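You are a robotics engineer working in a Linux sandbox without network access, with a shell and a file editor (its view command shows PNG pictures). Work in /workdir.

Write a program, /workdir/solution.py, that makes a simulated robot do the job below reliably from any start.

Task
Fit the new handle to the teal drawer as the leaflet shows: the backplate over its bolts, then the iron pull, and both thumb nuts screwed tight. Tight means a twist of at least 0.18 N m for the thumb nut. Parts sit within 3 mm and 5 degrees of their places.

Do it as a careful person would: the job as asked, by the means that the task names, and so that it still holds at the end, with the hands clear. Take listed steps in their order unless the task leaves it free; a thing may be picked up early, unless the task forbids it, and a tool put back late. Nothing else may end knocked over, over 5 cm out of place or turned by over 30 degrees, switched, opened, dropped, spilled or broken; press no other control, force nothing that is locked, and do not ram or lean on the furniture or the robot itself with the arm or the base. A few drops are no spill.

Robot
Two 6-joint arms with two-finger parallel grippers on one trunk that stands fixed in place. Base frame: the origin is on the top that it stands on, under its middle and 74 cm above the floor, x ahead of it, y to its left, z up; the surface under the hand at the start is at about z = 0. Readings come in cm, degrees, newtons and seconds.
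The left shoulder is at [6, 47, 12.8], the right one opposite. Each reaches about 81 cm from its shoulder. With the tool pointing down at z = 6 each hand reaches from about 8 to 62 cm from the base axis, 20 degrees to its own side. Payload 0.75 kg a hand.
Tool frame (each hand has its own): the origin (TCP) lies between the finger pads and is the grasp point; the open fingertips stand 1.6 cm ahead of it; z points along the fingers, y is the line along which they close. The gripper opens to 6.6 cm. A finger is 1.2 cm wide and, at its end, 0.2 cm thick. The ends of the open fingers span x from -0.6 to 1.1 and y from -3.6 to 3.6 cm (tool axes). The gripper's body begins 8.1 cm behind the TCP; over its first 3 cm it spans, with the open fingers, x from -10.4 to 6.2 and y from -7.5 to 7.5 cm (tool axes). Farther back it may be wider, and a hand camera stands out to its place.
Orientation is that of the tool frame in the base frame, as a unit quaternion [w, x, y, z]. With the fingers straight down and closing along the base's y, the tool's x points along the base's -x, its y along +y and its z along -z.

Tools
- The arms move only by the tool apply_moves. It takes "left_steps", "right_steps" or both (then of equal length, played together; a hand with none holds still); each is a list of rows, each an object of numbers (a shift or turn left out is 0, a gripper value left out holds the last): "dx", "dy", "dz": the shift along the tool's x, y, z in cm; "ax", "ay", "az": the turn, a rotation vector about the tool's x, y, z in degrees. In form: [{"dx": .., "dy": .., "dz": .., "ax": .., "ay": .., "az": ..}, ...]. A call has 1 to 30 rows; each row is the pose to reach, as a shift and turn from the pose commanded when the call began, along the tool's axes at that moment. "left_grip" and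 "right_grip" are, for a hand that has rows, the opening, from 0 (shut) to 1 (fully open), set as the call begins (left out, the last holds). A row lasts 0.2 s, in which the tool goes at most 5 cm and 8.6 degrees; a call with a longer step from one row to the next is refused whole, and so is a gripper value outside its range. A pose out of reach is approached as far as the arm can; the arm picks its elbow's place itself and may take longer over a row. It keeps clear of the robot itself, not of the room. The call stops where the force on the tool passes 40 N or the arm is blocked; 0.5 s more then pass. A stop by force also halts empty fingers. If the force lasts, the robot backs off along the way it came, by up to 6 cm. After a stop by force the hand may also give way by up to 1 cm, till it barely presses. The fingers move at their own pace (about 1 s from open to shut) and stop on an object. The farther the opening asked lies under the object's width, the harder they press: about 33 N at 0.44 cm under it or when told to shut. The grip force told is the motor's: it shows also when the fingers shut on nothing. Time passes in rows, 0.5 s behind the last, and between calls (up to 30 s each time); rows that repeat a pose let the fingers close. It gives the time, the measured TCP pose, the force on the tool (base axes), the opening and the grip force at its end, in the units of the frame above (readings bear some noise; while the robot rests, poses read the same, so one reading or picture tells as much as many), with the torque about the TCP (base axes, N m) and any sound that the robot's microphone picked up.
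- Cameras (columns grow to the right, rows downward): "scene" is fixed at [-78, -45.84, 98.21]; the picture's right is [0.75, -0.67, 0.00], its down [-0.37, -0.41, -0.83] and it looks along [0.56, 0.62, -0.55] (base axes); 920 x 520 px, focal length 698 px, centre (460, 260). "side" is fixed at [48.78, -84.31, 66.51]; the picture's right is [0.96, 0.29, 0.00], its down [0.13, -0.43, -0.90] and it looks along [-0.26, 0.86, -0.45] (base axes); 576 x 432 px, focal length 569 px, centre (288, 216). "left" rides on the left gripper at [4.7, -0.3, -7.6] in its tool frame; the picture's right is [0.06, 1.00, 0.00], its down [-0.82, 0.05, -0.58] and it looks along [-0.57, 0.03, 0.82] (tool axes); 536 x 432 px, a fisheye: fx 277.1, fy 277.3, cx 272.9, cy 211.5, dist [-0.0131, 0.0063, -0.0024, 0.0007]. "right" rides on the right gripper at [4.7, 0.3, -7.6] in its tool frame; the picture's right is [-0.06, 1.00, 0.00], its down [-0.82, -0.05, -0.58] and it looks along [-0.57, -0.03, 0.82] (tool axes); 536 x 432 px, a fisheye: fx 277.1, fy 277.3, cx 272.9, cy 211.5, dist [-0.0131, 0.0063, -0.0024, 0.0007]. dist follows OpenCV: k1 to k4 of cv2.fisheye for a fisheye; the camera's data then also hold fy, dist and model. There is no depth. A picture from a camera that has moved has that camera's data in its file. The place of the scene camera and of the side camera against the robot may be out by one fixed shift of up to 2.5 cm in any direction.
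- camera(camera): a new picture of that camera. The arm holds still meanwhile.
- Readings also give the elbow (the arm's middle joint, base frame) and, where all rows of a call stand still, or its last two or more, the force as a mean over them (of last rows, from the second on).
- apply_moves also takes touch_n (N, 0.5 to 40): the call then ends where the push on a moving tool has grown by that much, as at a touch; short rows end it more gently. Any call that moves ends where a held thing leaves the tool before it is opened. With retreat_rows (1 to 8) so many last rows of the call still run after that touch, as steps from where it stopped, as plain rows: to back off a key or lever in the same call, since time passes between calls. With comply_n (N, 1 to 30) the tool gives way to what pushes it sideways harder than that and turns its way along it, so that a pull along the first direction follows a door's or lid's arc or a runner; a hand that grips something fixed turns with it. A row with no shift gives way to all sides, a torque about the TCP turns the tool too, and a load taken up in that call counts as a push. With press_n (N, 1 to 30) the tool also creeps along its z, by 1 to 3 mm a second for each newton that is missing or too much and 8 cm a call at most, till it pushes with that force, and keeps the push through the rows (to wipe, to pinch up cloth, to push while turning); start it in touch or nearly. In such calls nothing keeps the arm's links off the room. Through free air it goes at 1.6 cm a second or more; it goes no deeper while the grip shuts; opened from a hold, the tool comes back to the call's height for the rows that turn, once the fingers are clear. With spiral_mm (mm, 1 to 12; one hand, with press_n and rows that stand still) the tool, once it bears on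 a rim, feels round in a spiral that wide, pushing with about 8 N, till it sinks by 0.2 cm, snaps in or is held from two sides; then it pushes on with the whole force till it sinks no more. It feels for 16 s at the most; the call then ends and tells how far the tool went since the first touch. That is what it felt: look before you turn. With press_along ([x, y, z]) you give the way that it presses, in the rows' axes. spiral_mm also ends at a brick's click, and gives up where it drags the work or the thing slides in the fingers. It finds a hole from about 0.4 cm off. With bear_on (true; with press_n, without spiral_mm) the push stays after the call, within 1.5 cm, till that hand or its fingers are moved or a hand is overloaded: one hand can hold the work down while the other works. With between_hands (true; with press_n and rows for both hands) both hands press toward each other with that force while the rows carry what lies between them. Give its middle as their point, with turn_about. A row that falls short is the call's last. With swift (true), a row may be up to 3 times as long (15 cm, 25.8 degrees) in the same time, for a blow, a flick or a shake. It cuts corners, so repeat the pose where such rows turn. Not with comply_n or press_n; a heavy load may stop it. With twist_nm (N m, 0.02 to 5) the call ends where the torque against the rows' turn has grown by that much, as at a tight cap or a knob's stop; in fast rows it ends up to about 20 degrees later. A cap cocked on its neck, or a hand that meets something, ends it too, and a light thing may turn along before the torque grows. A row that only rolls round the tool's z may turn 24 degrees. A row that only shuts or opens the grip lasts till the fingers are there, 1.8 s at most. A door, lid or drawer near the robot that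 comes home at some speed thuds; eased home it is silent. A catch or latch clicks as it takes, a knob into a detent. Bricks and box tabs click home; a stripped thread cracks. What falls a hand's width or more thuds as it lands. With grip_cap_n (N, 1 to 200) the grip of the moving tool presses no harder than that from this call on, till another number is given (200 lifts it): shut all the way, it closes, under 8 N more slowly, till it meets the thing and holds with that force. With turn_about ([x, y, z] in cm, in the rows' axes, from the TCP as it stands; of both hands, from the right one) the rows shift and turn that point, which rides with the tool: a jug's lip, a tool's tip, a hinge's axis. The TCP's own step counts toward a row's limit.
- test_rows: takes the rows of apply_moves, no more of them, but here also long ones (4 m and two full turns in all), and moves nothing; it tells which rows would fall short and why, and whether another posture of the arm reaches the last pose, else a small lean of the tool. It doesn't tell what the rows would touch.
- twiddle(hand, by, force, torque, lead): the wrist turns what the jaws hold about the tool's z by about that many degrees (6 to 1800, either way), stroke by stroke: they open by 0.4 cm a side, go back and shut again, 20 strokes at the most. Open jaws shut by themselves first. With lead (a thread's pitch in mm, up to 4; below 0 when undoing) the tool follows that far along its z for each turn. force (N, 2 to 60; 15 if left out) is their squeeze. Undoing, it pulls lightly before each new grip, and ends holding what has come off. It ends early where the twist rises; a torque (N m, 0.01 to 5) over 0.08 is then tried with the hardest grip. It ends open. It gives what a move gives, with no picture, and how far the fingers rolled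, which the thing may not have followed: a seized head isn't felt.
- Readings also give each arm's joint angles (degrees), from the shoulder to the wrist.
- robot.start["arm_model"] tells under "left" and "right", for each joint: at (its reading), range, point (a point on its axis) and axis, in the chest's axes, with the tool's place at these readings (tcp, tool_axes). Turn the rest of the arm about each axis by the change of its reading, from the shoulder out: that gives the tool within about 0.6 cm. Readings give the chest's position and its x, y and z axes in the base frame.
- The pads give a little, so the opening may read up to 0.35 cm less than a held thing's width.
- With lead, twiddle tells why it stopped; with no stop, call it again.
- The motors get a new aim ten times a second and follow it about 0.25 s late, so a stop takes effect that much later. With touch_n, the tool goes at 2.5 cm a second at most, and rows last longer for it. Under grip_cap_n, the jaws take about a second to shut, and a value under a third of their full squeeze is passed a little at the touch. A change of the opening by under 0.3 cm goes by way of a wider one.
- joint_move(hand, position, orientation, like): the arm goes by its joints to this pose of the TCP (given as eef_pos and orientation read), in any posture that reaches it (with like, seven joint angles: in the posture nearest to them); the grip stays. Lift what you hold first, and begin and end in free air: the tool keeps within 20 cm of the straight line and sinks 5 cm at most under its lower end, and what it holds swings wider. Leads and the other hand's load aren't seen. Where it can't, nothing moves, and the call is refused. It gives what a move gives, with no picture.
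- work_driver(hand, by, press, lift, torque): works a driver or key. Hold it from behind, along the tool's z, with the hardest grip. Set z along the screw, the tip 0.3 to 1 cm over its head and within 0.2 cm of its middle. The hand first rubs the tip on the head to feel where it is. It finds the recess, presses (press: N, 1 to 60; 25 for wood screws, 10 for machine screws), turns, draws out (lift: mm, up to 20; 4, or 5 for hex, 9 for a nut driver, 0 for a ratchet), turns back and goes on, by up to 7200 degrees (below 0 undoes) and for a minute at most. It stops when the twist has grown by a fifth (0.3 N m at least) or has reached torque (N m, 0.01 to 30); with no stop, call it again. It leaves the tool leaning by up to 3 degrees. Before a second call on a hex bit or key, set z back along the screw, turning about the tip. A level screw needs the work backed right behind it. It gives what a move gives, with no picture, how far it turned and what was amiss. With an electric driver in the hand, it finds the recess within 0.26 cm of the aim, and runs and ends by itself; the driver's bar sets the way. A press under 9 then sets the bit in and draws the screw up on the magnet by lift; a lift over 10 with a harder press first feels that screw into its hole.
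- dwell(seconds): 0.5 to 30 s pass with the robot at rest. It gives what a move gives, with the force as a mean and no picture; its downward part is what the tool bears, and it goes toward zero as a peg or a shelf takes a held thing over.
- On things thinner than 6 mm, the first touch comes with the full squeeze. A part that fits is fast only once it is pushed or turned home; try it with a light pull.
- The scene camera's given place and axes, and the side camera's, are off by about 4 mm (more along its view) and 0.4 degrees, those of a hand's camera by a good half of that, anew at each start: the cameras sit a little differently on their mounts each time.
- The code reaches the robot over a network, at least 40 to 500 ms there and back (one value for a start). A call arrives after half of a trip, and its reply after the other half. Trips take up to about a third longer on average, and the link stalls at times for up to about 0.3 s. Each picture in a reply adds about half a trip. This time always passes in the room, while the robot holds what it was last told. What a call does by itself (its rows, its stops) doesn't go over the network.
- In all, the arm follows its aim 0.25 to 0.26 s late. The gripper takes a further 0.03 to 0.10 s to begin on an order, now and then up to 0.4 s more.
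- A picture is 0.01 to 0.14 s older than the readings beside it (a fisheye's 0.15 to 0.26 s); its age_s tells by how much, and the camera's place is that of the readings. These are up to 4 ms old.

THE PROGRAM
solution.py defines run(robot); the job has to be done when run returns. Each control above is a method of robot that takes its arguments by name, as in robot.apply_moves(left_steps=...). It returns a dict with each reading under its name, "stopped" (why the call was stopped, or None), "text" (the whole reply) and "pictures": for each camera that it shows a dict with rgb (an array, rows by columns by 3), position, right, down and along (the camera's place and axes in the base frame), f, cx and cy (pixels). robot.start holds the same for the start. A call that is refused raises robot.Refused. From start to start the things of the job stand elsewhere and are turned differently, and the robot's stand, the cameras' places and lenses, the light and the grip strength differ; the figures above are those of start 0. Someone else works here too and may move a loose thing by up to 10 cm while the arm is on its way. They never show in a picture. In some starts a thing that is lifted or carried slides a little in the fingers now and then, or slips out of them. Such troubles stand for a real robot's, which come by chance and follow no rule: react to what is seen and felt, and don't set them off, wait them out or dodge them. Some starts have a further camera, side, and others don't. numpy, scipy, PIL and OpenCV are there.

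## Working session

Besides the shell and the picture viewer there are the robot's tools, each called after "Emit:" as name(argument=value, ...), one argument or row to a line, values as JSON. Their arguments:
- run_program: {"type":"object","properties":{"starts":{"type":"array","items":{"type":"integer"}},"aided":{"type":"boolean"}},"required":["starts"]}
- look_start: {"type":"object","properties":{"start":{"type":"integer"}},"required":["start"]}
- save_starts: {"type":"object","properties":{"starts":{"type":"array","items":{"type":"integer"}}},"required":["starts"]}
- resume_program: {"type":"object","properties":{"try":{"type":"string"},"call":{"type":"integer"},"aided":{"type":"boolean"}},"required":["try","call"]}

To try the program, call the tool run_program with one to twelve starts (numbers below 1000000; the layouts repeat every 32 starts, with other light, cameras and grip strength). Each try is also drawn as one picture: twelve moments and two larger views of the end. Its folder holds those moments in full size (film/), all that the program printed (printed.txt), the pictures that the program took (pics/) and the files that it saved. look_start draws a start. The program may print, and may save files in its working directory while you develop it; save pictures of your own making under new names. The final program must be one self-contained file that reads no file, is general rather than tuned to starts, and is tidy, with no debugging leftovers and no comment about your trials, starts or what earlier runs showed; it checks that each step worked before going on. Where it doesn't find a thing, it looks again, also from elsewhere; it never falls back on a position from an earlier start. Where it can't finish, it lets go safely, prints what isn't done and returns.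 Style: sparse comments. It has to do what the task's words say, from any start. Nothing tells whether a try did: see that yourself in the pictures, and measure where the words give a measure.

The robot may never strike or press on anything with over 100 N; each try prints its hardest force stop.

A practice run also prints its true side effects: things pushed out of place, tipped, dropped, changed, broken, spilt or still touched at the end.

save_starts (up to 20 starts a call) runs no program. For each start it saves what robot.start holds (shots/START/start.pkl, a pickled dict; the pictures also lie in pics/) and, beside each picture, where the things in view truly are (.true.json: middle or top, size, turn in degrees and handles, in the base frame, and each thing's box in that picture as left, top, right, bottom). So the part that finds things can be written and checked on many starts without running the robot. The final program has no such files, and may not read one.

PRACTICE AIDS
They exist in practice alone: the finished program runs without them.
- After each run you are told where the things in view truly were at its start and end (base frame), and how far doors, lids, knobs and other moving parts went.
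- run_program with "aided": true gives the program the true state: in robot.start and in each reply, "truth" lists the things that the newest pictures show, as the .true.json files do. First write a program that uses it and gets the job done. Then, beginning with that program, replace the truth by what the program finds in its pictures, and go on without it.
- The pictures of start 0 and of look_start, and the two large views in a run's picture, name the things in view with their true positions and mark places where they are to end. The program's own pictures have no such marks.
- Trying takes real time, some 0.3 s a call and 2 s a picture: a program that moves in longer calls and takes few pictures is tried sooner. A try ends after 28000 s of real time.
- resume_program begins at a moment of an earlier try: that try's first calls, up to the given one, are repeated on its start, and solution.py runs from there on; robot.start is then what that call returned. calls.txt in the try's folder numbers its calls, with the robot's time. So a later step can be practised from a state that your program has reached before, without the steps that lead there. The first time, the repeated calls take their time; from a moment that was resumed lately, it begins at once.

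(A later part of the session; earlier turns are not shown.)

```bash
cd /workdir && cat src/c_room.py
```

```text
from b_kin import *  #DEV


# ------------------------------------------------------------------- parts

def white(view):
    return np.minimum(view.r, view.b)


def grey(view):
    return cv2.GaussianBlur(200 * (view.b - view.r) / (view.b + view.r + 10), (0, 0), 0.7)


def dark(view):
    return -view.g


def dim(view):
    return -0.4 * view.g


def yellow(view):
    return (view.r + view.g) / 2 - view.b


def golden(view):
    return 100 * yellow(view) / (yellow(view) + 2 * view.b + 22)


def brass(view):
    return 2 * np.clip(golden(view), 5, 40)


def teal(view):
    return np.clip((view.g - view.r) / (view.g + view.r + 20), -0.02, 0.08)


@dataclass(eq=False)
class Kind:
    name: str
    shape: Shape
    on_table: Callable
    on_drawer: Callable
    edges: tuple
    edges_held: tuple
    width: float
    openings: tuple
    grip_height: float
    depths: tuple
    seat: float
    turns: tuple
    shifts: tuple
    rolls: tuple
    pitches: tuple = (12, 24, 35, 46)
    most_lean: float = 54
    topples: tuple = ()

    def __post_init__(self):
        corners = np.vstack(self.shape.pieces)
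        self.low, self.high = corners.min(0), corners.max(0)
        self.points = lattice(self.low, self.high)
        self.turns = np.array([turn(z=a) for a in self.turns])
        self.holes = np.array([(hole[0], 0, 0) for hole in self.shape.holes] or [(0, 0, 0)], float)
        self.topples = [up(-apply(R, corners)[:, 2].min()) @ R for R in self.topples]
        leans = list(itertools.product(self.shifts, either_way(self.pitches), either_way(self.rolls)))
        self.grasps = np.array([grasp_pose((x, y, self.grip_height), 0, pitch, roll)
                                @ pose((-0.25, 0, self.depths[1] - TIP + self.width / 2 * np.radians(min(abs(roll), 12))))
                                for (x, y), pitch, roll in leans])
        self.awkward = np.array([x * x + 2 * y * y + min(abs(pitch) / 15, 3) ** 2
                                 + 7 * min(abs(roll) / min(self.rolls[-1], 36), 1.2) ** 2
                                 for (x, y), pitch, roll in leans])

    def landing(self, grasp):
        """A hand can lean only so far, so a toppled part is set down askew, or on its side for a further turn.

        Gives the grasp as if the part then stood upright, and the cost of what remains to be done.
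        """
        axis = np.cross(grasp[:3, 2], (0, 0, 1)) * (1, self is THUMB_NUT, 0) + 1e-9
        lean = np.degrees(np.arctan2(norm(axis), -grasp[2, 2]))
        rest = 0 if lean < 85 else 95 if lean < 150 else 180
        askew = np.clip(lean - rest - self.most_lean, 0, 7 if rest else 25)
        pivot = up(self.grip_height)
        return pivot @ pose(r=-(rest + askew) * unit(axis)) @ inv(pivot) @ grasp, rest / 4 + (askew / 10) ** 2

    def image(self, view, held=False):
        return np.dstack([feature(view) for feature in (self.edges_held if held else self.edges)]).squeeze()


@dataclass(eq=False)
class Part:
    kind: Kind
    pose: np.ndarray = None
    last: np.ndarray = None
    fitted: np.ndarray = None
    unsure: bool = False

    @property
    def toppled(self):
        return tilt_of(self.pose) > 20


def either_way(values):
    return [0] + [way * value for value in values for way in (-1, 1)]


def lattice(low, high, step=2.0):
    axes = [np.linspace(a, b, int(np.ceil((b - a) / step)) + 1) for a, b in zip(low, high)]
    P = np.stack(np.meshgrid(*axes), -1).reshape(-1, 3)
    return P[((P == low) | (P == high)).any(1)]


BACKPLATE = Kind("backplate", PLATE, white, white, (white,), (white,), width=3.9, openings=(6.6, 5.2), grip_height=0.2,
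                 depths=(0.1, 0.55), seat=0.0, turns=(0, 180), rolls=(6, 12),
                 shifts=tuple(itertools.product(either_way((1.6, 4)), either_way((0.8,)))))
HANDLE = Kind("pull", PULL, grey, dark, (grey, dim), (dark,), width=1.3, openings=(3.6, 2.6, 2.1), grip_height=BAR,
              depths=(0.1, 1.2), seat=0.4, turns=(0, 180), rolls=(12, 24, 36, 48, 64, 81, 99),
              shifts=((0, 0), (-1.5, 0), (1.5, 0)), topples=(turn(x=99),))
THUMB_NUT = Kind("thumb nut", NUT, brass, brass, (yellow, golden), (yellow, golden), width=2.5, openings=(4.4, 3.5),
                 grip_height=1.05, depths=(0.2, 0.85), seat=0.9, turns=range(0, 360, 20), rolls=(6, 12),
                 shifts=((0, 0),), pitches=(12, 24, 35, 46, 56, 66, 90, 134, 144, 175), most_lean=36,
                 topples=tuple(turn(y=tilt) @ up(-0.8) for tilt in (45, 90, 180)))


# -------------------------------------------------------------------- room

def hand_points(width):
    """Points on the gripper's body, and on its fingertips, in the tool's frame."""
    h = width / 2
    finger = [lattice((-0.2 - 0.35 * d, h, TIP - d), (0.9 + 0.27 * d, h + 0.25 + 0.33 * d, TIP - d), 2.5)
              for d in (0, 1.5, 3, 4.5, 6)]
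    finger = [np.vstack([P, P * [1, -1, 1]]) for P in finger]
    body = [lattice((-3, -7.5, -9.5), (3, 7.5, -6.2)), lattice((4, -1.1, -8.6), (6.2, 1.1, -6.6), 2.2),
            lattice((-10.4, -2.5, -12.1), (-4.4, 2.5, -8.1))]
    return np.vstack(body + finger[2:]), np.vstack(finger[:2])


class Box:
    def __init__(self, low, high, T=np.eye(4)):
        self.inward, self.half = inv(T @ pose(np.add(low, high) / 2)), np.subtract(high, low) / 2

    def distance(self, P):
        d = abs(apply(self.inward, P)) - self.half
        return norm(np.maximum(d, 0), axis=-1) + np.minimum(d.max(-1), 0)

    def gap(self, clouds):
        """Least distance of each cloud of points; those far off get only a lower bound."""
        middle = clouds.mean(1)
        gap = self.distance(middle) - norm(clouds[0] - middle[0], axis=1).max()
        gap[gap < 7] = self.distance(clouds[gap < 7]).min(1)
        return gap

    def hides(self, eye, P):
        origin = apply(self.inward, eye)
        ray = apply(self.inward, P) - origin + 1e-9
        a, b = (-self.half - origin) / ray, (self.half - origin) / ray
        return np.maximum(np.minimum(a, b).max(-1), 0) < np.minimum(np.maximum(a, b).min(-1), 1)


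class Room:
    """What the arms must keep clear of, and the choice of grasps and ways that do so."""

    def __init__(self, belief, arms, parts):
        self.belief, self.arms, self.parts = belief, arms, parts
        self.leaflet, self.rest = None, None
        self.robot = [Box((-3, -3, 0), (3, 3, 90), turn(y=-15)), Box((-5, -5, 0), (5, 5, 6))]
        feet = [pose(arm.links.shoulder * [1, 1, 0]) for arm in arms]
        self.robot += [Box((-20, -6, 0), (5.5, 6, 17), foot) for foot in feet]
        self.bases = [Box((-20, -10.3, 2.5), (10.3, 10.3, 9.5), foot) for foot in feet]

    def drawer_box(self):
        return Box((-16, -5.6, -TOP), (16, 5.6, 0), self.belief.drawer)

    def in_sight(self):
        boxes = self.robot + ([] if self.belief.base is None else [self.drawer_box()])
        return boxes + ([] if self.leaflet is None else [Box((-0.3, -21.5, -1), (0.5, 21.5, 33), self.leaflet)])

    def borders(self):
        """Other things line the work area, so keep within what the job takes up."""
        used = np.vstack([(0, 0, 0)] + [apply(p.pose, p.kind.points) for p in self.parts
                                        if p.pose is not None and not p.unsure])
        far = max(used[:, 0].max() + 2, 43 if self.leaflet is None else 52)
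        return [*self.bases, Box((0, -90, -5), (20, 90, 33), pose((far, 0, 0), (0, 35, 0))),
                Box((22, max(used[:, 1].max() + 5, 53), 0), (80, 120, 24)),
                Box((18, -120, 0), (80, min(used[:, 1].min() - 4, -20), 3.6))]

    def loose(self, but):
        boxes = [Box(p.kind.low, p.kind.high, p.pose) for p in self.parts
                 if p is not but and p.pose is not None and p.fitted is None]
        if self.rest is not None and not (but and but.kind is BACKPLATE):
            boxes.append(Box((-8, -2.8, -1.4), (8, 2.8, 0), self.rest))
        return boxes

    def fittings(self):
        if self.belief.base is None:
            return []
        bar = [Box((-3.2, -0.7, 0), (3.2, 0.7, 4.4), self.belief.drawer) for p in self.parts
               if p.kind is HANDLE and p.fitted is not None]
        return bar + [Box((-9, -0.5, 0), (9, 0.5, 2.2), self.belief.drawer)]

    def floor(self, p):
        return TOP if self.belief.base is not None and self.drawer_box().distance([*p[:2], 1]) < 0 else 0.0

    def clearance(self, arm, q, width, part=None, cargo=None):
        T, joints, _ = arm.links.frames(q + arm.error[:6])
        body, tips = hand_points(width)
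        if cargo is not None:
            body = np.vstack([body, tips, cargo])
        body, tips = apply_each(T, body), apply_each(T, tips)
        links = np.concatenate([np.linspace(joints[2], joints[4], 9, axis=1),
                                np.linspace(joints[4], T[:, :3, 3], 7, axis=1)[:, 1:4]], 1)
        gaps = [body[..., 2].min(1)]
        for box in self.in_sight() + self.borders():
            gaps += [box.gap(body), box.distance(links).min(1) - 3.8]
        for box in self.loose(part):
            gaps += [box.gap(body), box.gap(tips) + 0.7]
        return np.min(gaps + [box.gap(body) for box in self.fittings()], 0)

    def cost(self, arm, T, width, part=None, backs=(0, 3, 6, 9), headroom=3):
        """How poorly the arm can stand at each tool pose of T and back away from it; infinite where it cannot."""
        flat = T.reshape(-1, 4, 4)
        q = arm.angles(flat)
        cost = (np.maximum(42 - q[:, 2], 0) / 10) ** 2 + (q[:, 5] / 140) ** 4
        gap = np.where(arm.links.allows(q) & arm.links.allows(arm.angles(up(headroom) @ flat)), 2.0, 0.0)
        for back in backs:
            live = gap > 0.3
            if live.any():
                q = arm.posture(flat[live] @ up(-back))
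                gap[live] = np.minimum(gap[live], self.clearance(arm, q, width, part))
        return np.where(gap > 0.3, cost + 4 * (2 - gap) ** 2, np.inf).reshape(T.shape[:-2])

    def put_costs(self, arm, part, sites, grasps):
        """Cost of setting the part on each site (rows) with each grasp (columns), and the best turn for it.

        A nut is judged against its bolt well only from steeply above.
        """
        T = (np.array(sites)[:, None] @ part.kind.turns)[:, :, None] @ grasps
        cost = self.cost(arm, T, part.kind.openings[1], part, (0, 6))
        level = np.array(sites)[:, 2, 3, None, None]
        cost[(level > TOP - 1) & (T[..., 2, 2] > -0.65)] = np.inf
        if part.kind is THUMB_NUT:
            pitch = np.degrees(np.arcsin(np.clip(-T[..., 2, 0], 0, 1)))
            cost += np.where(level > TOP + 1, np.where(pitch < 19, (pitch / 5) ** 2, np.inf), 0)
        return cost.min(1), cost.argmin(1)

    def take_options(self, arm, part):
        """Cost, tool pose in the part's frame and opening of the best way to take the part with each grasp."""
        kind, options = part.kind, []
        for extra, width in enumerate(kind.openings):
            G = kind.turns[:, None] @ kind.grasps
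            T = part.pose @ G
            sunk = self.floor(part.pose[:3, 3]) + 0.05 - apply_each(T, hand_points(width)[1])[..., 2].min(-1)
            back = np.maximum(sunk, 0) / np.maximum(-T[..., 2, 2], 0.1)
            G[..., 3] -= back[..., None] * G[..., 2]
            aside = abs(inv(G) @ [0, 0, kind.grip_height, 1])[..., 1]
            fits = back <= kind.depths[1] - kind.depths[0] + 0.7 * abs(T[..., 2, 0])
            fits &= (aside + kind.width / 2 + 0.35 < width / 2) & (T[..., 2, 2] < -0.55)
            cost = np.full(fits.shape, np.inf)
            cost[fits] = self.cost(arm, part.pose @ G[fits], width, part) + extra + 4 * T[fits][:, 2, 1] ** 2
            options += zip(cost, G, itertools.repeat(width))
        costs, poses, widths = map(np.array, zip(*options))
        best = costs.argmin(0)
        return costs.min(0) + kind.awkward, poses[best, np.arange(len(best))], widths[best]

    def halfway_sites(self, part, goals):
        """Free places to set the part down for a new grasp, and the cost from each of them on to a goal."""
        kind, D = part.kind, self.belief.drawer
        yaws = (0,) if kind is THUMB_NUT else (0, 45, 90, 135)
        sites = np.array([pose((x, y, 0), (0, 0, yaw)) for x in range(10, 42, 4) for y in range(-10, 44, 4)
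                          for yaw in yaws])
        clouds = apply_each(sites, kind.points)
        gap = np.min([box.gap(clouds) for box in self.in_sight() + self.borders() + self.loose(None)], 0)
        sites, cramped = sites[gap > 3], 0
        if part.toppled:
            leaning = sites[:, None, None] @ [[turn(x=lean) @ grasp_pose((0, 0, 2), heading) for heading in (0, 180)]
                                              for lean in (-19, 19)]
            cramped = np.min([self.cost(arm, leaning, 2.1, part, (0, 9)) for arm in self.arms], (0, 3))
            cramped = np.minimum(cramped, 15).sum(1) + 0.5 * np.maximum(12 - gap[gap > 3], 0)
        elif kind is THUMB_NUT:
            sites = np.array([*sites, *(D @ pose((x, 0, 0)) for x in (-13.4, 13.4))])
        plain = (abs(kind.grasps[:, 1, 2]) + abs(kind.grasps[:, 1, 3]) < 0.01) & (kind.awkward < 8.5)
        onward = np.full(len(sites), np.inf)
        for arm in self.arms:
            last = self.put_costs(arm, part, goals, kind.grasps[plain])[0].min(0) + kind.awkward[plain]
            some = np.argsort(last)[:3]
            first = self.put_costs(arm, part, sites, kind.grasps[plain][some])[0]
            onward = np.minimum(onward, (first + last[some]).min(1))
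        onward += cramped + 0.05 * norm((sites - part.pose)[:, :2, 3], axis=1) + (9 if kind is THUMB_NUT else 19)
        return sites[onward < np.inf], onward[onward < np.inf]

    def plan_grasp(self, part, goals):
        """The arm, grasp and opening that bring the part to a goal most easily, if need be by a halfway site."""
        takes = {arm: self.take_options(arm, part) for arm in self.arms}

        def best(sites, onward, count, landing):
            plans = []
            for arm, (costs, grasps, widths) in takes.items():
                puts, extra = map(np.array, zip(*map(landing, grasps)))
                some = [i for i in np.argsort(costs + extra)[:count] if costs[i] < np.inf]
                if some and len(sites):
                    put = (self.put_costs(arm, part, sites, puts[some])[0] + onward).min(0)
                    plans += [(costs[i] + extra[i] + c, arm, grasps[i], widths[i]) for i, c in zip(some, put)]
            return min(plans, key=lambda plan: plan[0], default=(np.inf,))

        plan = best([] if part.toppled else goals, 0, None, lambda grasp: (grasp, 0))
        if plan[0] > 12:
            sites, onward = self.halfway_sites(part, goals)
            plan = min(plan, best(sites, onward[:, None], 10, part.kind.landing), key=lambda plan: plan[0])
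        return plan

    def plan_drag(self, part):
        """For a part that no hand can take: the arm, the pose of its shut fingers on the part, and where to draw it."""
        kind, boxes = part.kind, self.in_sight() + self.borders()
        shifts = lathe([(7, 0), (4, 0)], n=12)
        clouds = apply(part.pose, kind.points) + np.linspace(0, shifts, 4)[..., None, :]
        gaps = np.array([np.min([box.gap(cloud) for box in boxes], 0) for cloud in clouds])
        free = np.all([box.gap(clouds[-1]) > 0 for box in self.loose(part)] + [gaps.min(0) > gaps[0] - 0.5], 0)
        spine = apply(part.pose, [(x, 0, kind.grip_height) for x, y in kind.shifts if y == 0])
        tops = spine + [0, 0, kind.high[2] - kind.grip_height]
        leans = list(itertools.product(tops, range(0, 360, 20), either_way((12, 24, 35))))
        T = np.array([grasp_pose(*lean) @ pose((-0.35 - 0.5 * np.sign(lean[2]), 0, -TIP)) for lean in leans])
        awkward = np.array([norm(top - tops[0]) + (pitch / 15) ** 2 for top, _, pitch in leans])
        plans = [(np.inf,)]
        for arm in self.arms:
            first = self.cost(arm, T, 0, part) + awkward
            for shift, gap in zip(shifts[free], gaps[-1, free]):
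                cost = first + self.cost(arm, pose(shift) @ T, 0, part, (0,)) - 4 * min(gap, 9)
                plans.append((cost.min(), arm, inv(part.pose) @ T[cost.argmin()], shift))
        return min(plans, key=lambda plan: plan[0])

    def best_site(self, arm, grasp, sites, onward=0):
        cost, turns = self.put_costs(arm, arm.load, sites, grasp[None])
        i = (cost[:, 0] + onward).argmin()
        return sites[i] @ arm.load.kind.turns[turns[i, 0]] if cost[i, 0] < np.inf else None

    def plan_set_down(self, arm, goals):
        """Poses of load and tool for a new grasp; what tilt the arm cannot make up for, the table will level."""
        part = arm.load
        sites, onward = self.halfway_sites(part, goals)
        back = np.inf if part.toppled else 10 if arm.askew else 100
        for hold in map(arm.eased_hold, (0, 0.35, 0.7, 1)):
            grasp, _ = part.kind.landing(inv(hold))
            W = self.best_site(arm, grasp, [*sites, part.pose], np.r_[onward, back])
            if W is not None:
                return W, W @ grasp
        return part.pose, part.pose @ inv(hold)

    def way_out(self, arm):
        """Shift that brings a part just grasped to where it can rise freely."""
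        cargo, plans = apply(arm.hold, arm.load.kind.points), []
        shifts = [-3 * arm.tool[:3, 2], (0, 0, 3), *lathe([(1.5, 1), (3, 1), (5, 1), (7, 1)], n=12)]
        for shift in shifts:
            way = np.array([up(z) @ pose(shift) @ arm.tool for z in (0, 3, 7, 11)])
            gaps = [box.gap(apply_each(way, cargo)).min() for box in self.in_sight() + self.bases]
            gaps += [box.distance(apply(way[0], cargo)).min() + 0.7 for box in self.loose(arm.load)]
            gaps += [self.clearance(arm, arm.posture(way), arm.width, arm.load).min() + 0.5]
            gaps += [1.5 if arm.links.allows(arm.angles(way[0])) else 0]
            plans.append(min(gaps) - 0.03 * norm(shift[:2]) * bool(plans))
        return np.array(shifts[np.argmax(plans)])

    def route(self, arm, T):
        """Postures that lead to T: up as far as needed, across by the joints, and down."""
        def rise(T, give):
            way = arm.posture(np.array([up(z) @ T for z in range(0, 36, 4)]))
            gaps = self.clearance(arm, way, arm.width, arm.load, cargo)
            return list(way[np.cumprod(gaps >= min(gaps[0], 1) - give) > 0])

        def gap(*qs):
            way = np.vstack([np.linspace(a, b, int(abs(b - a).max() / 2.5) + 2) for a, b in zip(qs, qs[1:])])
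            return self.clearance(arm, way, arm.width, arm.load, cargo).min()

        cargo = apply(arm.hold, arm.load.kind.points) if arm.load else np.zeros((0, 3))
        hub = arm.posture(grasp_pose((24, 26 * arm.sign, 33), 0))
        for give in (0.2, 1):
            out, down = rise(arm.tool, give), rise(T, give)
            pairs = sorted(itertools.product(range(len(out)), range(len(down))), key=sum)
            for (margin, via), (i, j) in itertools.product(((3, []), (1.5, []), (1.5, [hub]), (0.5, [hub])), pairs):
                if gap(out[i], *via, down[j]) > margin:
                    return out[1:i + 1] + via + down[j::-1]
        raise Trouble("there is no clear way for the arm")

    def viewpoint(self, arms, points, distances, used=()):
        """The arm and tool pose from which most of the points are seen, away from the places in `used`."""
        plans = []
        for arm in arms:
            T = np.array([grasp_pose(points.mean(0), heading, pitch) @ pose([0.17 * d, 0, -d] - arm.mount[:3, 3])
                          for heading in range(0, 360, 15) for pitch in (-30, -10, 10, 30, 45, 58) for d in distances])
            cost = self.cost(arm, T, OPEN, backs=(0, -3))
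            clear = arm.unhidden(OPEN)
            for c, tool in zip(cost[cost < np.inf], T[cost < np.inf]):
                eye = (tool @ arm.mount)[:3, 3]
                seen = sample(clear, arm.lens.pixels(apply(inv(tool @ arm.mount), points)))
                seen *= ~np.any([box.hides(eye, points + [0, 0, 0.3]) for box in self.in_sight()], 0)
                sight = eye - points.mean(0)
                c += 30 * (1 - seen.mean()) + 15 * (1 - unit(sight)[2]) + 0.25 * norm(sight) - 4 * arm.calibrated
                plans.append((c + sum(max(0, 12 - norm(eye - p)) for p in used), arm, tool))
        if not plans:
            raise Trouble("no hand gets near enough to look")
        return min(plans, key=lambda plan: plan[0])[1:]
```

```bash
cd /workdir && cat src/b_kin.py src/x3.py src/z_dev.py; cat ed.py
```

```text
from a_vision import *  #DEV


# -------------------------------------------------------------- kinematics

def grasp_pose(p, heading, pitch=0.0, roll=0.0):
    """Tool pose with the fingers down; heading is where its camera faces, pitch leans the fingers that way."""
    return pose(p, (0, 0, heading)) @ turn(x=roll) @ turn(y=180 - pitch)


class Linkage:
    """Joints: swing, shoulder, elbow, forearm roll, wrist bend, tool roll."""

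    def __init__(self, start, side):
        model = start["arm_model"][side]
        real = [0, 1, 3, 4, 5, 6]
        points, axes = np.array(model["point"])[real], np.array(model["axis"])[real]
        self.shoulder = points[1] + start["chest position"]
        self.upper, self.fore = norm(points[2] - points[1]), norm(points[4] - points[2])
        self.hand = norm(model["tcp"] - points[4])
        T = pose(np.add(model["tcp"], start["chest position"]))
        T[:3, :3] = np.array(model["tool_axes"]).T
        q = self.angles(T)
        self.sign = np.sign((self.frames(q)[2] * axes).sum(1))
        self.zero = q - self.sign * np.array(model["at"])[real]
        limits = np.sort(self.zero[:, None] + self.sign[:, None] * np.array(model["range"])[real], axis=1)
        self.low = np.maximum(limits[:, 0] + 5, [-150, -90, 22, -80, 20, -145])
        self.high = np.minimum(limits[:, 1] - 5, [150, 100, 148, 80, 125, 145])

    def angles(self, T):
        x, y, z = np.moveaxis(T[..., :3, 3] - self.hand * T[..., :3, 2] - self.shoulder, -1, 0)
        a, b = self.upper, self.fore
        bend = np.arccos(np.clip((x * x + y * y + z * z - a * a - b * b) / (2 * a * b), -1, 1))
        lift = np.arctan2(z, np.hypot(x, y)) + np.arctan2(b * np.sin(bend), a + b * np.cos(bend))
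        q = np.degrees(np.stack([np.arctan2(y, x), np.pi / 2 - lift, bend] + [0 * x] * 3, -1))
        M = np.swapaxes(self.tool(q)[..., :3, :3], -1, -2) @ T[..., :3, :3]
        wrist = [np.arctan2(M[..., 1, 2], M[..., 0, 2]), np.arccos(np.clip(M[..., 2, 2], -1, 1)),
                 np.arctan2(M[..., 2, 1], -M[..., 2, 0])]
        q[..., 3:] = np.degrees(np.stack(wrist, -1))
        return q

    def frames(self, q):
        """Tool pose, and a point on each joint's axis with that axis; q may hold many postures."""
        q = np.radians(q)
        T, points, axes = np.tile(pose(self.shoulder), q.shape[:-1] + (1, 1)), [], []
        for j, length in enumerate((0, self.upper, self.fore, 0, self.hand, 0)):
            a, b, axis = (0, 1, 2) if j in (0, 3, 5) else (2, 0, 1)
            points.append(T[..., :3, 3].copy())
            axes.append(T[..., :3, axis].copy())
            c, s = np.cos(q[..., j, None]), np.sin(q[..., j, None])
            T[..., a], T[..., b] = c * T[..., a] + s * T[..., b], c * T[..., b] - s * T[..., a]
            T[..., 3] += length * T[..., 2]
        return T, np.array(points), np.array(axes)

    def tool(self, q):
        return self.frames(q)[0]

    def jacobian(self, q):
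        """Twist in the tool's frame for each degree of each joint."""
        T, points, axes = self.frames(q)
        return np.vstack([T[:3, :3].T @ np.radians(np.cross(axes, T[:3, 3] - points)).T, T[:3, :3].T @ axes.T])

    def allows(self, q):
        return ((q >= self.low) & (q <= self.high)).all(-1)


# -------------------------------------------------------------------- arms

PLAY = np.array([0.18, 0.62, 0.32, 0.2, 0.18, 0.22])
SAG = np.array([0, -1.1, -0.45, 0, 0, 0])


class Trouble(Exception):
    """A step went wrong and may be tried again."""


class Arm:
    """One arm. Poses are true ones: the readings corrected by `error` (six joint offsets, camera mount).

    `lag` is how far the commanded joints lie beyond the read ones; `hold` is the load's pose in the tool.
    """

    def __init__(self, robot, side, error):
        self.robot, self.side, self.error = robot, side, error
        self.links = Linkage(robot.start, side)
        self.sign = np.sign(self.links.shoulder[1])
        self.lag = SAG.copy()
        self.load, self.hold, self.taken, self.settled = None, None, None, None
        self.calibrated, self.askew, self.finger_fits, self.knocks = False, False, 0, 0
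        self.read(robot.start)
        self.lens = View(robot.start["pictures"][side])
        self.rated_mount = inv(self.links.tool(self.q)) @ self.lens.T

    def read(self, reply):
        links, (w, *xyz) = self.links, reply[self.side + "_orientation"]
        T = pose(reply[self.side + "_eef_pos"], Rotation.from_quat([*xyz, w]).as_rotvec(degrees=True))
        joints = links.zero + links.sign * np.delete(reply[self.side + "_joint angles"], 2)
        weight = np.array([5, 5, 5, 0.5, 0.5, 0.5])
        J = links.jacobian(joints) * weight[:, None]
        self.q = joints + np.linalg.solve(J.T @ J + np.eye(6), J.T @ (weight * untwist(inv(links.tool(joints)) @ T)))
        self.width = reply[self.side + "_gripper_width"]
        self.torque = -T[:3, 2] @ reply[self.side + "_torque"]

    def call(self, tool, aim, **arguments):
        reply = getattr(self.robot, tool)(**arguments)
        self.read(reply)
        self.lag = SAG.copy() if reply["stopped"] else aim - self.q
        if self.load and abs(self.width - self.load.kind.width) > 0.6:
            part, self.load = self.load, None
            part.pose, part.last, part.unsure = None, (self.tool @ self.hold)[:3, 3], True
            raise Trouble(f"the {part.kind.name} is not in the fingers")
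        if reply["stopped"] and "twist_nm" not in arguments:
            self.knocks += "left the tool" not in reply["stopped"]
            raise Trouble(reply["stopped"])
        return not reply["stopped"]

    @property
    def tool(self):
        return self.links.tool(self.q + self.error[:6])

    @property
    def mount(self):
        return self.rated_mount @ twist(self.error[6:])

    @property
    def camera(self):
        return self.tool @ self.mount

    def eased_hold(self, share):
        """The hold, with this share of the load's tilt in the fingers undone."""
        pivot = pose(apply(self.hold, [*apply(inv(self.hold), (0.25, 0, 0.5))[:2], self.load.kind.grip_height]))
        axis = unit(np.cross(self.hold[:3, 2], self.taken[:3, 2]))
        return pivot @ pose(r=share * tilt_of(inv(self.taken) @ self.hold) * axis) @ inv(pivot) @ self.hold

    def angles(self, T):
        return self.links.angles(T) - self.error[:6]

    def posture(self, T, slack=0):
        """Joint angles that come nearest to T."""
        links = self.links
        low, high = links.low - slack, links.high + slack
        far, near = abs(links.upper + links.fore * np.exp(1j * np.radians([low[2], high[2]] + self.error[2])))
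        wrist = T[..., :3, 3] - links.hand * T[..., :3, 2] - links.shoulder
        T = T.copy()
        T[..., :3, 3] += unit(wrist) * np.clip(norm(wrist, axis=-1, keepdims=True), near, far) - wrist
        return np.clip(self.angles(T), low, high)

    def send(self, aims, width=None, **options):
        rows = [untwist(T) for T in inv(self.links.tool(self.q + self.lag)) @ self.links.tool(np.array(aims))]
        options[self.side + "_steps"] = [dict(zip(("dx", "dy", "dz", "ax", "ay", "az"), r.tolist())) for r in rows]
        if width is not None:
            options[self.side + "_grip"] = float(np.clip(width / OPEN, 0, 1))
        return self.call("apply_moves", aims[-1], **options)

    def follow(self, postures, pace, rest=0, **options):
        """Go through the postures, commanding each joint ahead by its sag and by the play of its friction."""
        postures = np.vstack([self.q, postures])
        lead = SAG + PLAY * np.tanh(np.diff(postures, axis=0) / 0.1)
        aims, last = [], self.q + self.lag
        for q in postures + np.vstack([lead[0], lead]):
            T = self.links.tool(np.linspace(last, q, 9))
            steps = np.array([untwist(inv(a) @ b) for a, b in zip(T, T[1:])])
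            n = int(8 * max(norm(steps[:, :3], axis=1).max() / pace, norm(steps[:, 3:], axis=1).max() / 7.5)) + 1
            aims += list(np.linspace(last, q, n + 1)[1:])
            last = q
        aims += [last] * rest
        for some in np.array_split(np.array(aims), (len(aims) + 21) // 22):
            self.send(some, **options)

    def slide(self, T, pace=1.0, **options):
        begin = self.tool
        way = untwist(inv(begin) @ T)
        line = np.array([begin @ twist(way * t) for t in np.linspace(0, 1, int(norm(way[:3]) / 1.5) + 2)[1:]])
        self.follow(self.posture(line, 4), pace, **options)

    def trim_lag(self, was):
        """After a move in free air the lag is known, which keeps its reckoning from drifting."""
        moved = abs(self.q - was) > 0.1 + 0.3 * PLAY
        self.lag += 0.5 * moved * (SAG + PLAY * np.sign(self.q - was) - self.lag)

    def settle(self, T, within, frame=np.eye(4), tries=8):
        """Creep to T till the miss, as a twist of `frame` in the tool, is within bounds; few joints move at a time."""
        within = np.asarray(within, float)
        for left in range(tries, -1, -1):
            miss = untwist(inv(self.tool @ frame) @ T @ frame) / within
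            if abs(miss).max() < 1 or not left or abs(self.lag - SAG).max() > 2.2:
                return abs(miss).max()
            J = adjoint(inv(frame)) @ self.links.jacobian(self.q) / within[:, None]
            choices = []
            for bits in range(1, 64):
                A = J * (bits >> np.arange(6) & 1)
                step = np.linalg.solve(A.T @ A + 0.05 * np.eye(6), A.T @ miss)
                choices.append((norm(miss - A @ step) ** 2 + norm(0.05 * A) ** 2 + 0.05 * step @ step, step))
            step = min(choices, key=lambda c: c[0])[1]
            slack, was = self.lag - SAG, self.q
            push = np.sign(step) * np.maximum(0.85 * PLAY, slack * np.sign(step))
            aim = was + 0.9 * step + SAG + np.where(step != 0, push, np.clip(slack, -0.7 * PLAY, 0.7 * PLAY))
            self.send(np.linspace(was + self.lag, aim, int(abs(aim - was - self.lag).sum() / 7) + 2)[1:])

    def roll(self, stance, to, pace=22, rest=0, **options):
        begin = self.q[5] + self.lag[5]
        angles = list(np.linspace(begin, to, int(abs(to - begin) / pace) + 2)[1:]) + [to] * rest
        return self.send([np.r_[stance[:5], angle] for angle in [begin] + angles], **options)

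    def grip(self, width, force=200):
        self.send([self.q + self.lag] * 3, width, grip_cap_n=force)

    def pinch(self, kind, force=200):
        self.grip(0, force)
        if abs(self.width - kind.width) > 0.4:
            raise Trouble(f"the fingers missed the {kind.name}")

    def look(self):
        self.call("dwell", self.q + self.lag, seconds=0.5)
        view = View(self.robot.camera(camera=self.side)["pictures"][self.side])
        view.T = self.camera
        view.clear = self.unhidden(self.width)
        return view

    def unhidden(self, width):
        return self.lens.clear * (1 - self.lens.cover(fingers(width), inv(self.mount), 4 if self.finger_fits else 12))


class Belief:
    """Kalman filter over both arms' errors and the drawer's pose."""

    SLOTS = {"left": slice(0, 12), "right": slice(12, 24)}

    def __init__(self):
        self.x = np.zeros(30)
        self.P = np.diag(np.square([1.0, 0.5, 0.6, 2.8, 1.6, 3.0, 0.25, 0.22, 0.4, 0.2, 0.15, 0.1] * 2 + [1] * 6))
        self.base = None

    @property
    def drawer(self):
        return self.base @ twist(self.x[24:])

    def place_drawer(self, T):
        if self.base is not None and abs(yaw_of(inv(self.drawer) @ T)) > 90:
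            T = T @ turn(z=180)
        self.base, self.x[24:], self.P[24:], self.P[:, 24:] = T, 0, 0, 0
        self.P[24:, 24:] = spread(2.5, 2.5, 0.02, 0.03, 0.03, 5)

    def loosen_drawer(self, by=1):
        self.P[24:, 24:] += by ** 2 * spread(0.2, 0.2, 0, 0, 0, 0.7)

    def expect(self, arm, drawer):
        """Pose of the drawer, or else of the tool, in the arm's camera, with its Jacobian and covariance."""
        H, first = np.zeros((6, 30)), self.SLOTS[arm.side].start
        C = inv(arm.camera) @ self.drawer if drawer else inv(arm.mount)
        to_thing = adjoint(inv(arm.mount @ C))
        H[:, first + 6:first + 12] = -adjoint(inv(C))
        if drawer:
            H[:, first:first + 6] = -to_thing @ arm.links.jacobian(arm.q + arm.error[:6])
            H[:, 24:] = np.eye(6)
        return C, H, H @ self.P @ H.T + to_thing @ spread(0.05, 0.2) @ to_thing.T * (1 if drawer else 0.15)

    def absorb(self, H, S, fit):
        gain = self.P @ H.T @ inv(S)
        self.x += gain @ fit.shift
        self.P -= gain @ (S - fit.cov) @ gain.T
        self.P = (self.P + self.P.T) / 2
def run(robot):
    rng=np.random.default_rng(int(abs(robot.start['left_eef_pos'][0])*1000+abs(robot.start['right_eef_pos'][2])*7919))
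    class J(Job):
        def slip_on(s,W):
            arm=s.arm; part=arm.load; k=s.parts.index(part)
            if left[k]>0:
                left[k]-=1; T=up(TOP+BOLT+2.2-W[2,3])@W@inv(arm.hold); D=s.belief.drawer
                if k==0:
                    c=[pose(D[:3,1]*y+D[:3,0]*x-[0,0,8])@T for y in (-9.6,9.6) for x in (-4,0,4)]
                    cs=s.room.cost(arm,np.array(c),6,part,(0,))+rng.random(6)*5
                    if cs.min()==np.inf: return Job.slip_on(s,W)
                    s.travel(arm,c[cs.argmin()])
                else:
                    p=arm.tool[:3,3]+(T-arm.tool)[:3,3]*rng.uniform(0,.3); p[2]=rng.uniform(6,11)
                    c=np.array([grasp_pose(p,h,*((rng.choice([-35,35]),rng.uniform(-15,15)) if k>1 else (0,rng.choice([-48,48])))) for h in range(0,360,15)])
                    cs=s.room.cost(arm,c,4,part)+rng.random(len(c))*3+[1e9*(s.room.drawer_box().distance(apply(t@arm.hold,part.kind.points)).min()<2) for t in c]
                    if cs.min()>1e8: return Job.slip_on(s,W)
                    s.travel(arm,c[cs.argmin()])
                arm.grip(part.kind.width+1.5)
            return Job.slip_on(s,W)
        def screw(s,part,seat):
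            s.inspect(part); note('>> placed',true('thumb')); return 0
    left=[1,1,2,2]
    J(robot).work()
import pickle, time, traceback
np.set_printoptions(precision=2,suppress=True,linewidth=200)
class _Rec:
    def __init__(s,robot):
        s.r=robot; s.start=robot.start; s.Refused=robot.Refused; s.log=[('start',{},robot.start)]; s.n=0; s.truth=robot.start.get('truth',[])
    def __getattr__(s,name):
        def f(**kw):
            r=getattr(s.r,name)(**kw); s.n+=1; s.log.append((name,kw,r)); s.truth=r.get('truth',s.truth)
            extra=[l for l in r['text'].split('\n') if not l.startswith(('t:','left_','right_','chest','head pan','taken','left joints','right joints','stops so far'))]
            if extra and 'torque grew' not in extra[0]: note('  !',name,' | '.join(extra)[:160])
            return r
        return f
REC=None; _k=[0]
_F=open('notes.txt','w'); _print=print
def print(*a): _print(*a,file=_F,flush=True)
def note(*a): print(REC.n if REC else '',*[round(float(x),2) if isinstance(x,(float,np.floating)) else x for x in a])
def show(tag,v,items):
    sc=1.5; im=cv2.resize(np.clip(v.rgb[...,::-1],0,255).astype(np.uint8),None,fx=sc,fy=sc,interpolation=cv2.INTER_CUBIC)
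    cols=[(0,0,255),(0,255,0),(255,0,255),(0,255,255),(255,128,0)]
    for k,(sh,C) in enumerate(items):
        P=sh if isinstance(sh,np.ndarray) else sh.outline(inv(C)[:3,3],5/v.f[0])[0]
        for u in v.pixels(apply(C,P)):
            if abs(u).max()<3000: cv2.circle(im,tuple(np.round(((u+.5)*sc-.5)*8).astype(int)),6,cols[k%5],-1,cv2.LINE_AA,3)
    _k[0]+=1; cv2.imwrite(f'd{REC.n:03d}_{_k[0]:03d}_{tag}.jpg',im,[1,88])
def true(name): return [(t['centre'],t['yaw'],t['tilt'],t['foot_top_z']) for t in REC.truth if name in t['name']]
KEPT=[]
def keep(eyes,arm,view):
    cp=lambda x: None if x is None else np.array(x)
    KEPT.append(dict(n=REC.n,T=view.T.copy(),side=arm.side,mount=arm.mount,q=arm.q.copy(),width=arm.width,truth=REC.truth,eyes=eyes,
        load=arm.load and arm.load.kind.name,hold=cp(arm.hold),taken=cp(arm.settled),x=eyes.belief.x.copy(),P=eyes.belief.P.copy(),base=cp(eyes.belief.base),calibrated=arm.calibrated,
        parts=[(cp(p.pose),cp(p.fitted)) for p in eyes.room.parts]))
def dump():
    for k in KEPT:
        e=k.pop('eyes'); k.update(leaflet=e.room.leaflet,rest=e.room.rest)
    pickle.dump(KEPT,open('views.pkl','wb'))
_run=run
def run(robot):
    global REC
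    REC=_Rec(robot); t0=time.process_time()
    try: _run(REC)
    except Exception: traceback.print_exc(file=_F); _print('CRASH')
    finally:
        print('cpu',round(time.process_time()-t0)); pickle.dump(REC.log,open('log.pkl','wb')); dump()
def sub(f,a,b,n=1):
    f='/workdir/src/'+{'a':'a_vision','b':'b_kin','c':'c_room','d':'d_eyes','e':'e_job','z':'z_dev'}[f]+'.py'
    s=open(f).read(); assert s.count(a)==n,(f,s.count(a),a); open(f,'w').write(s.replace(a,b))
```

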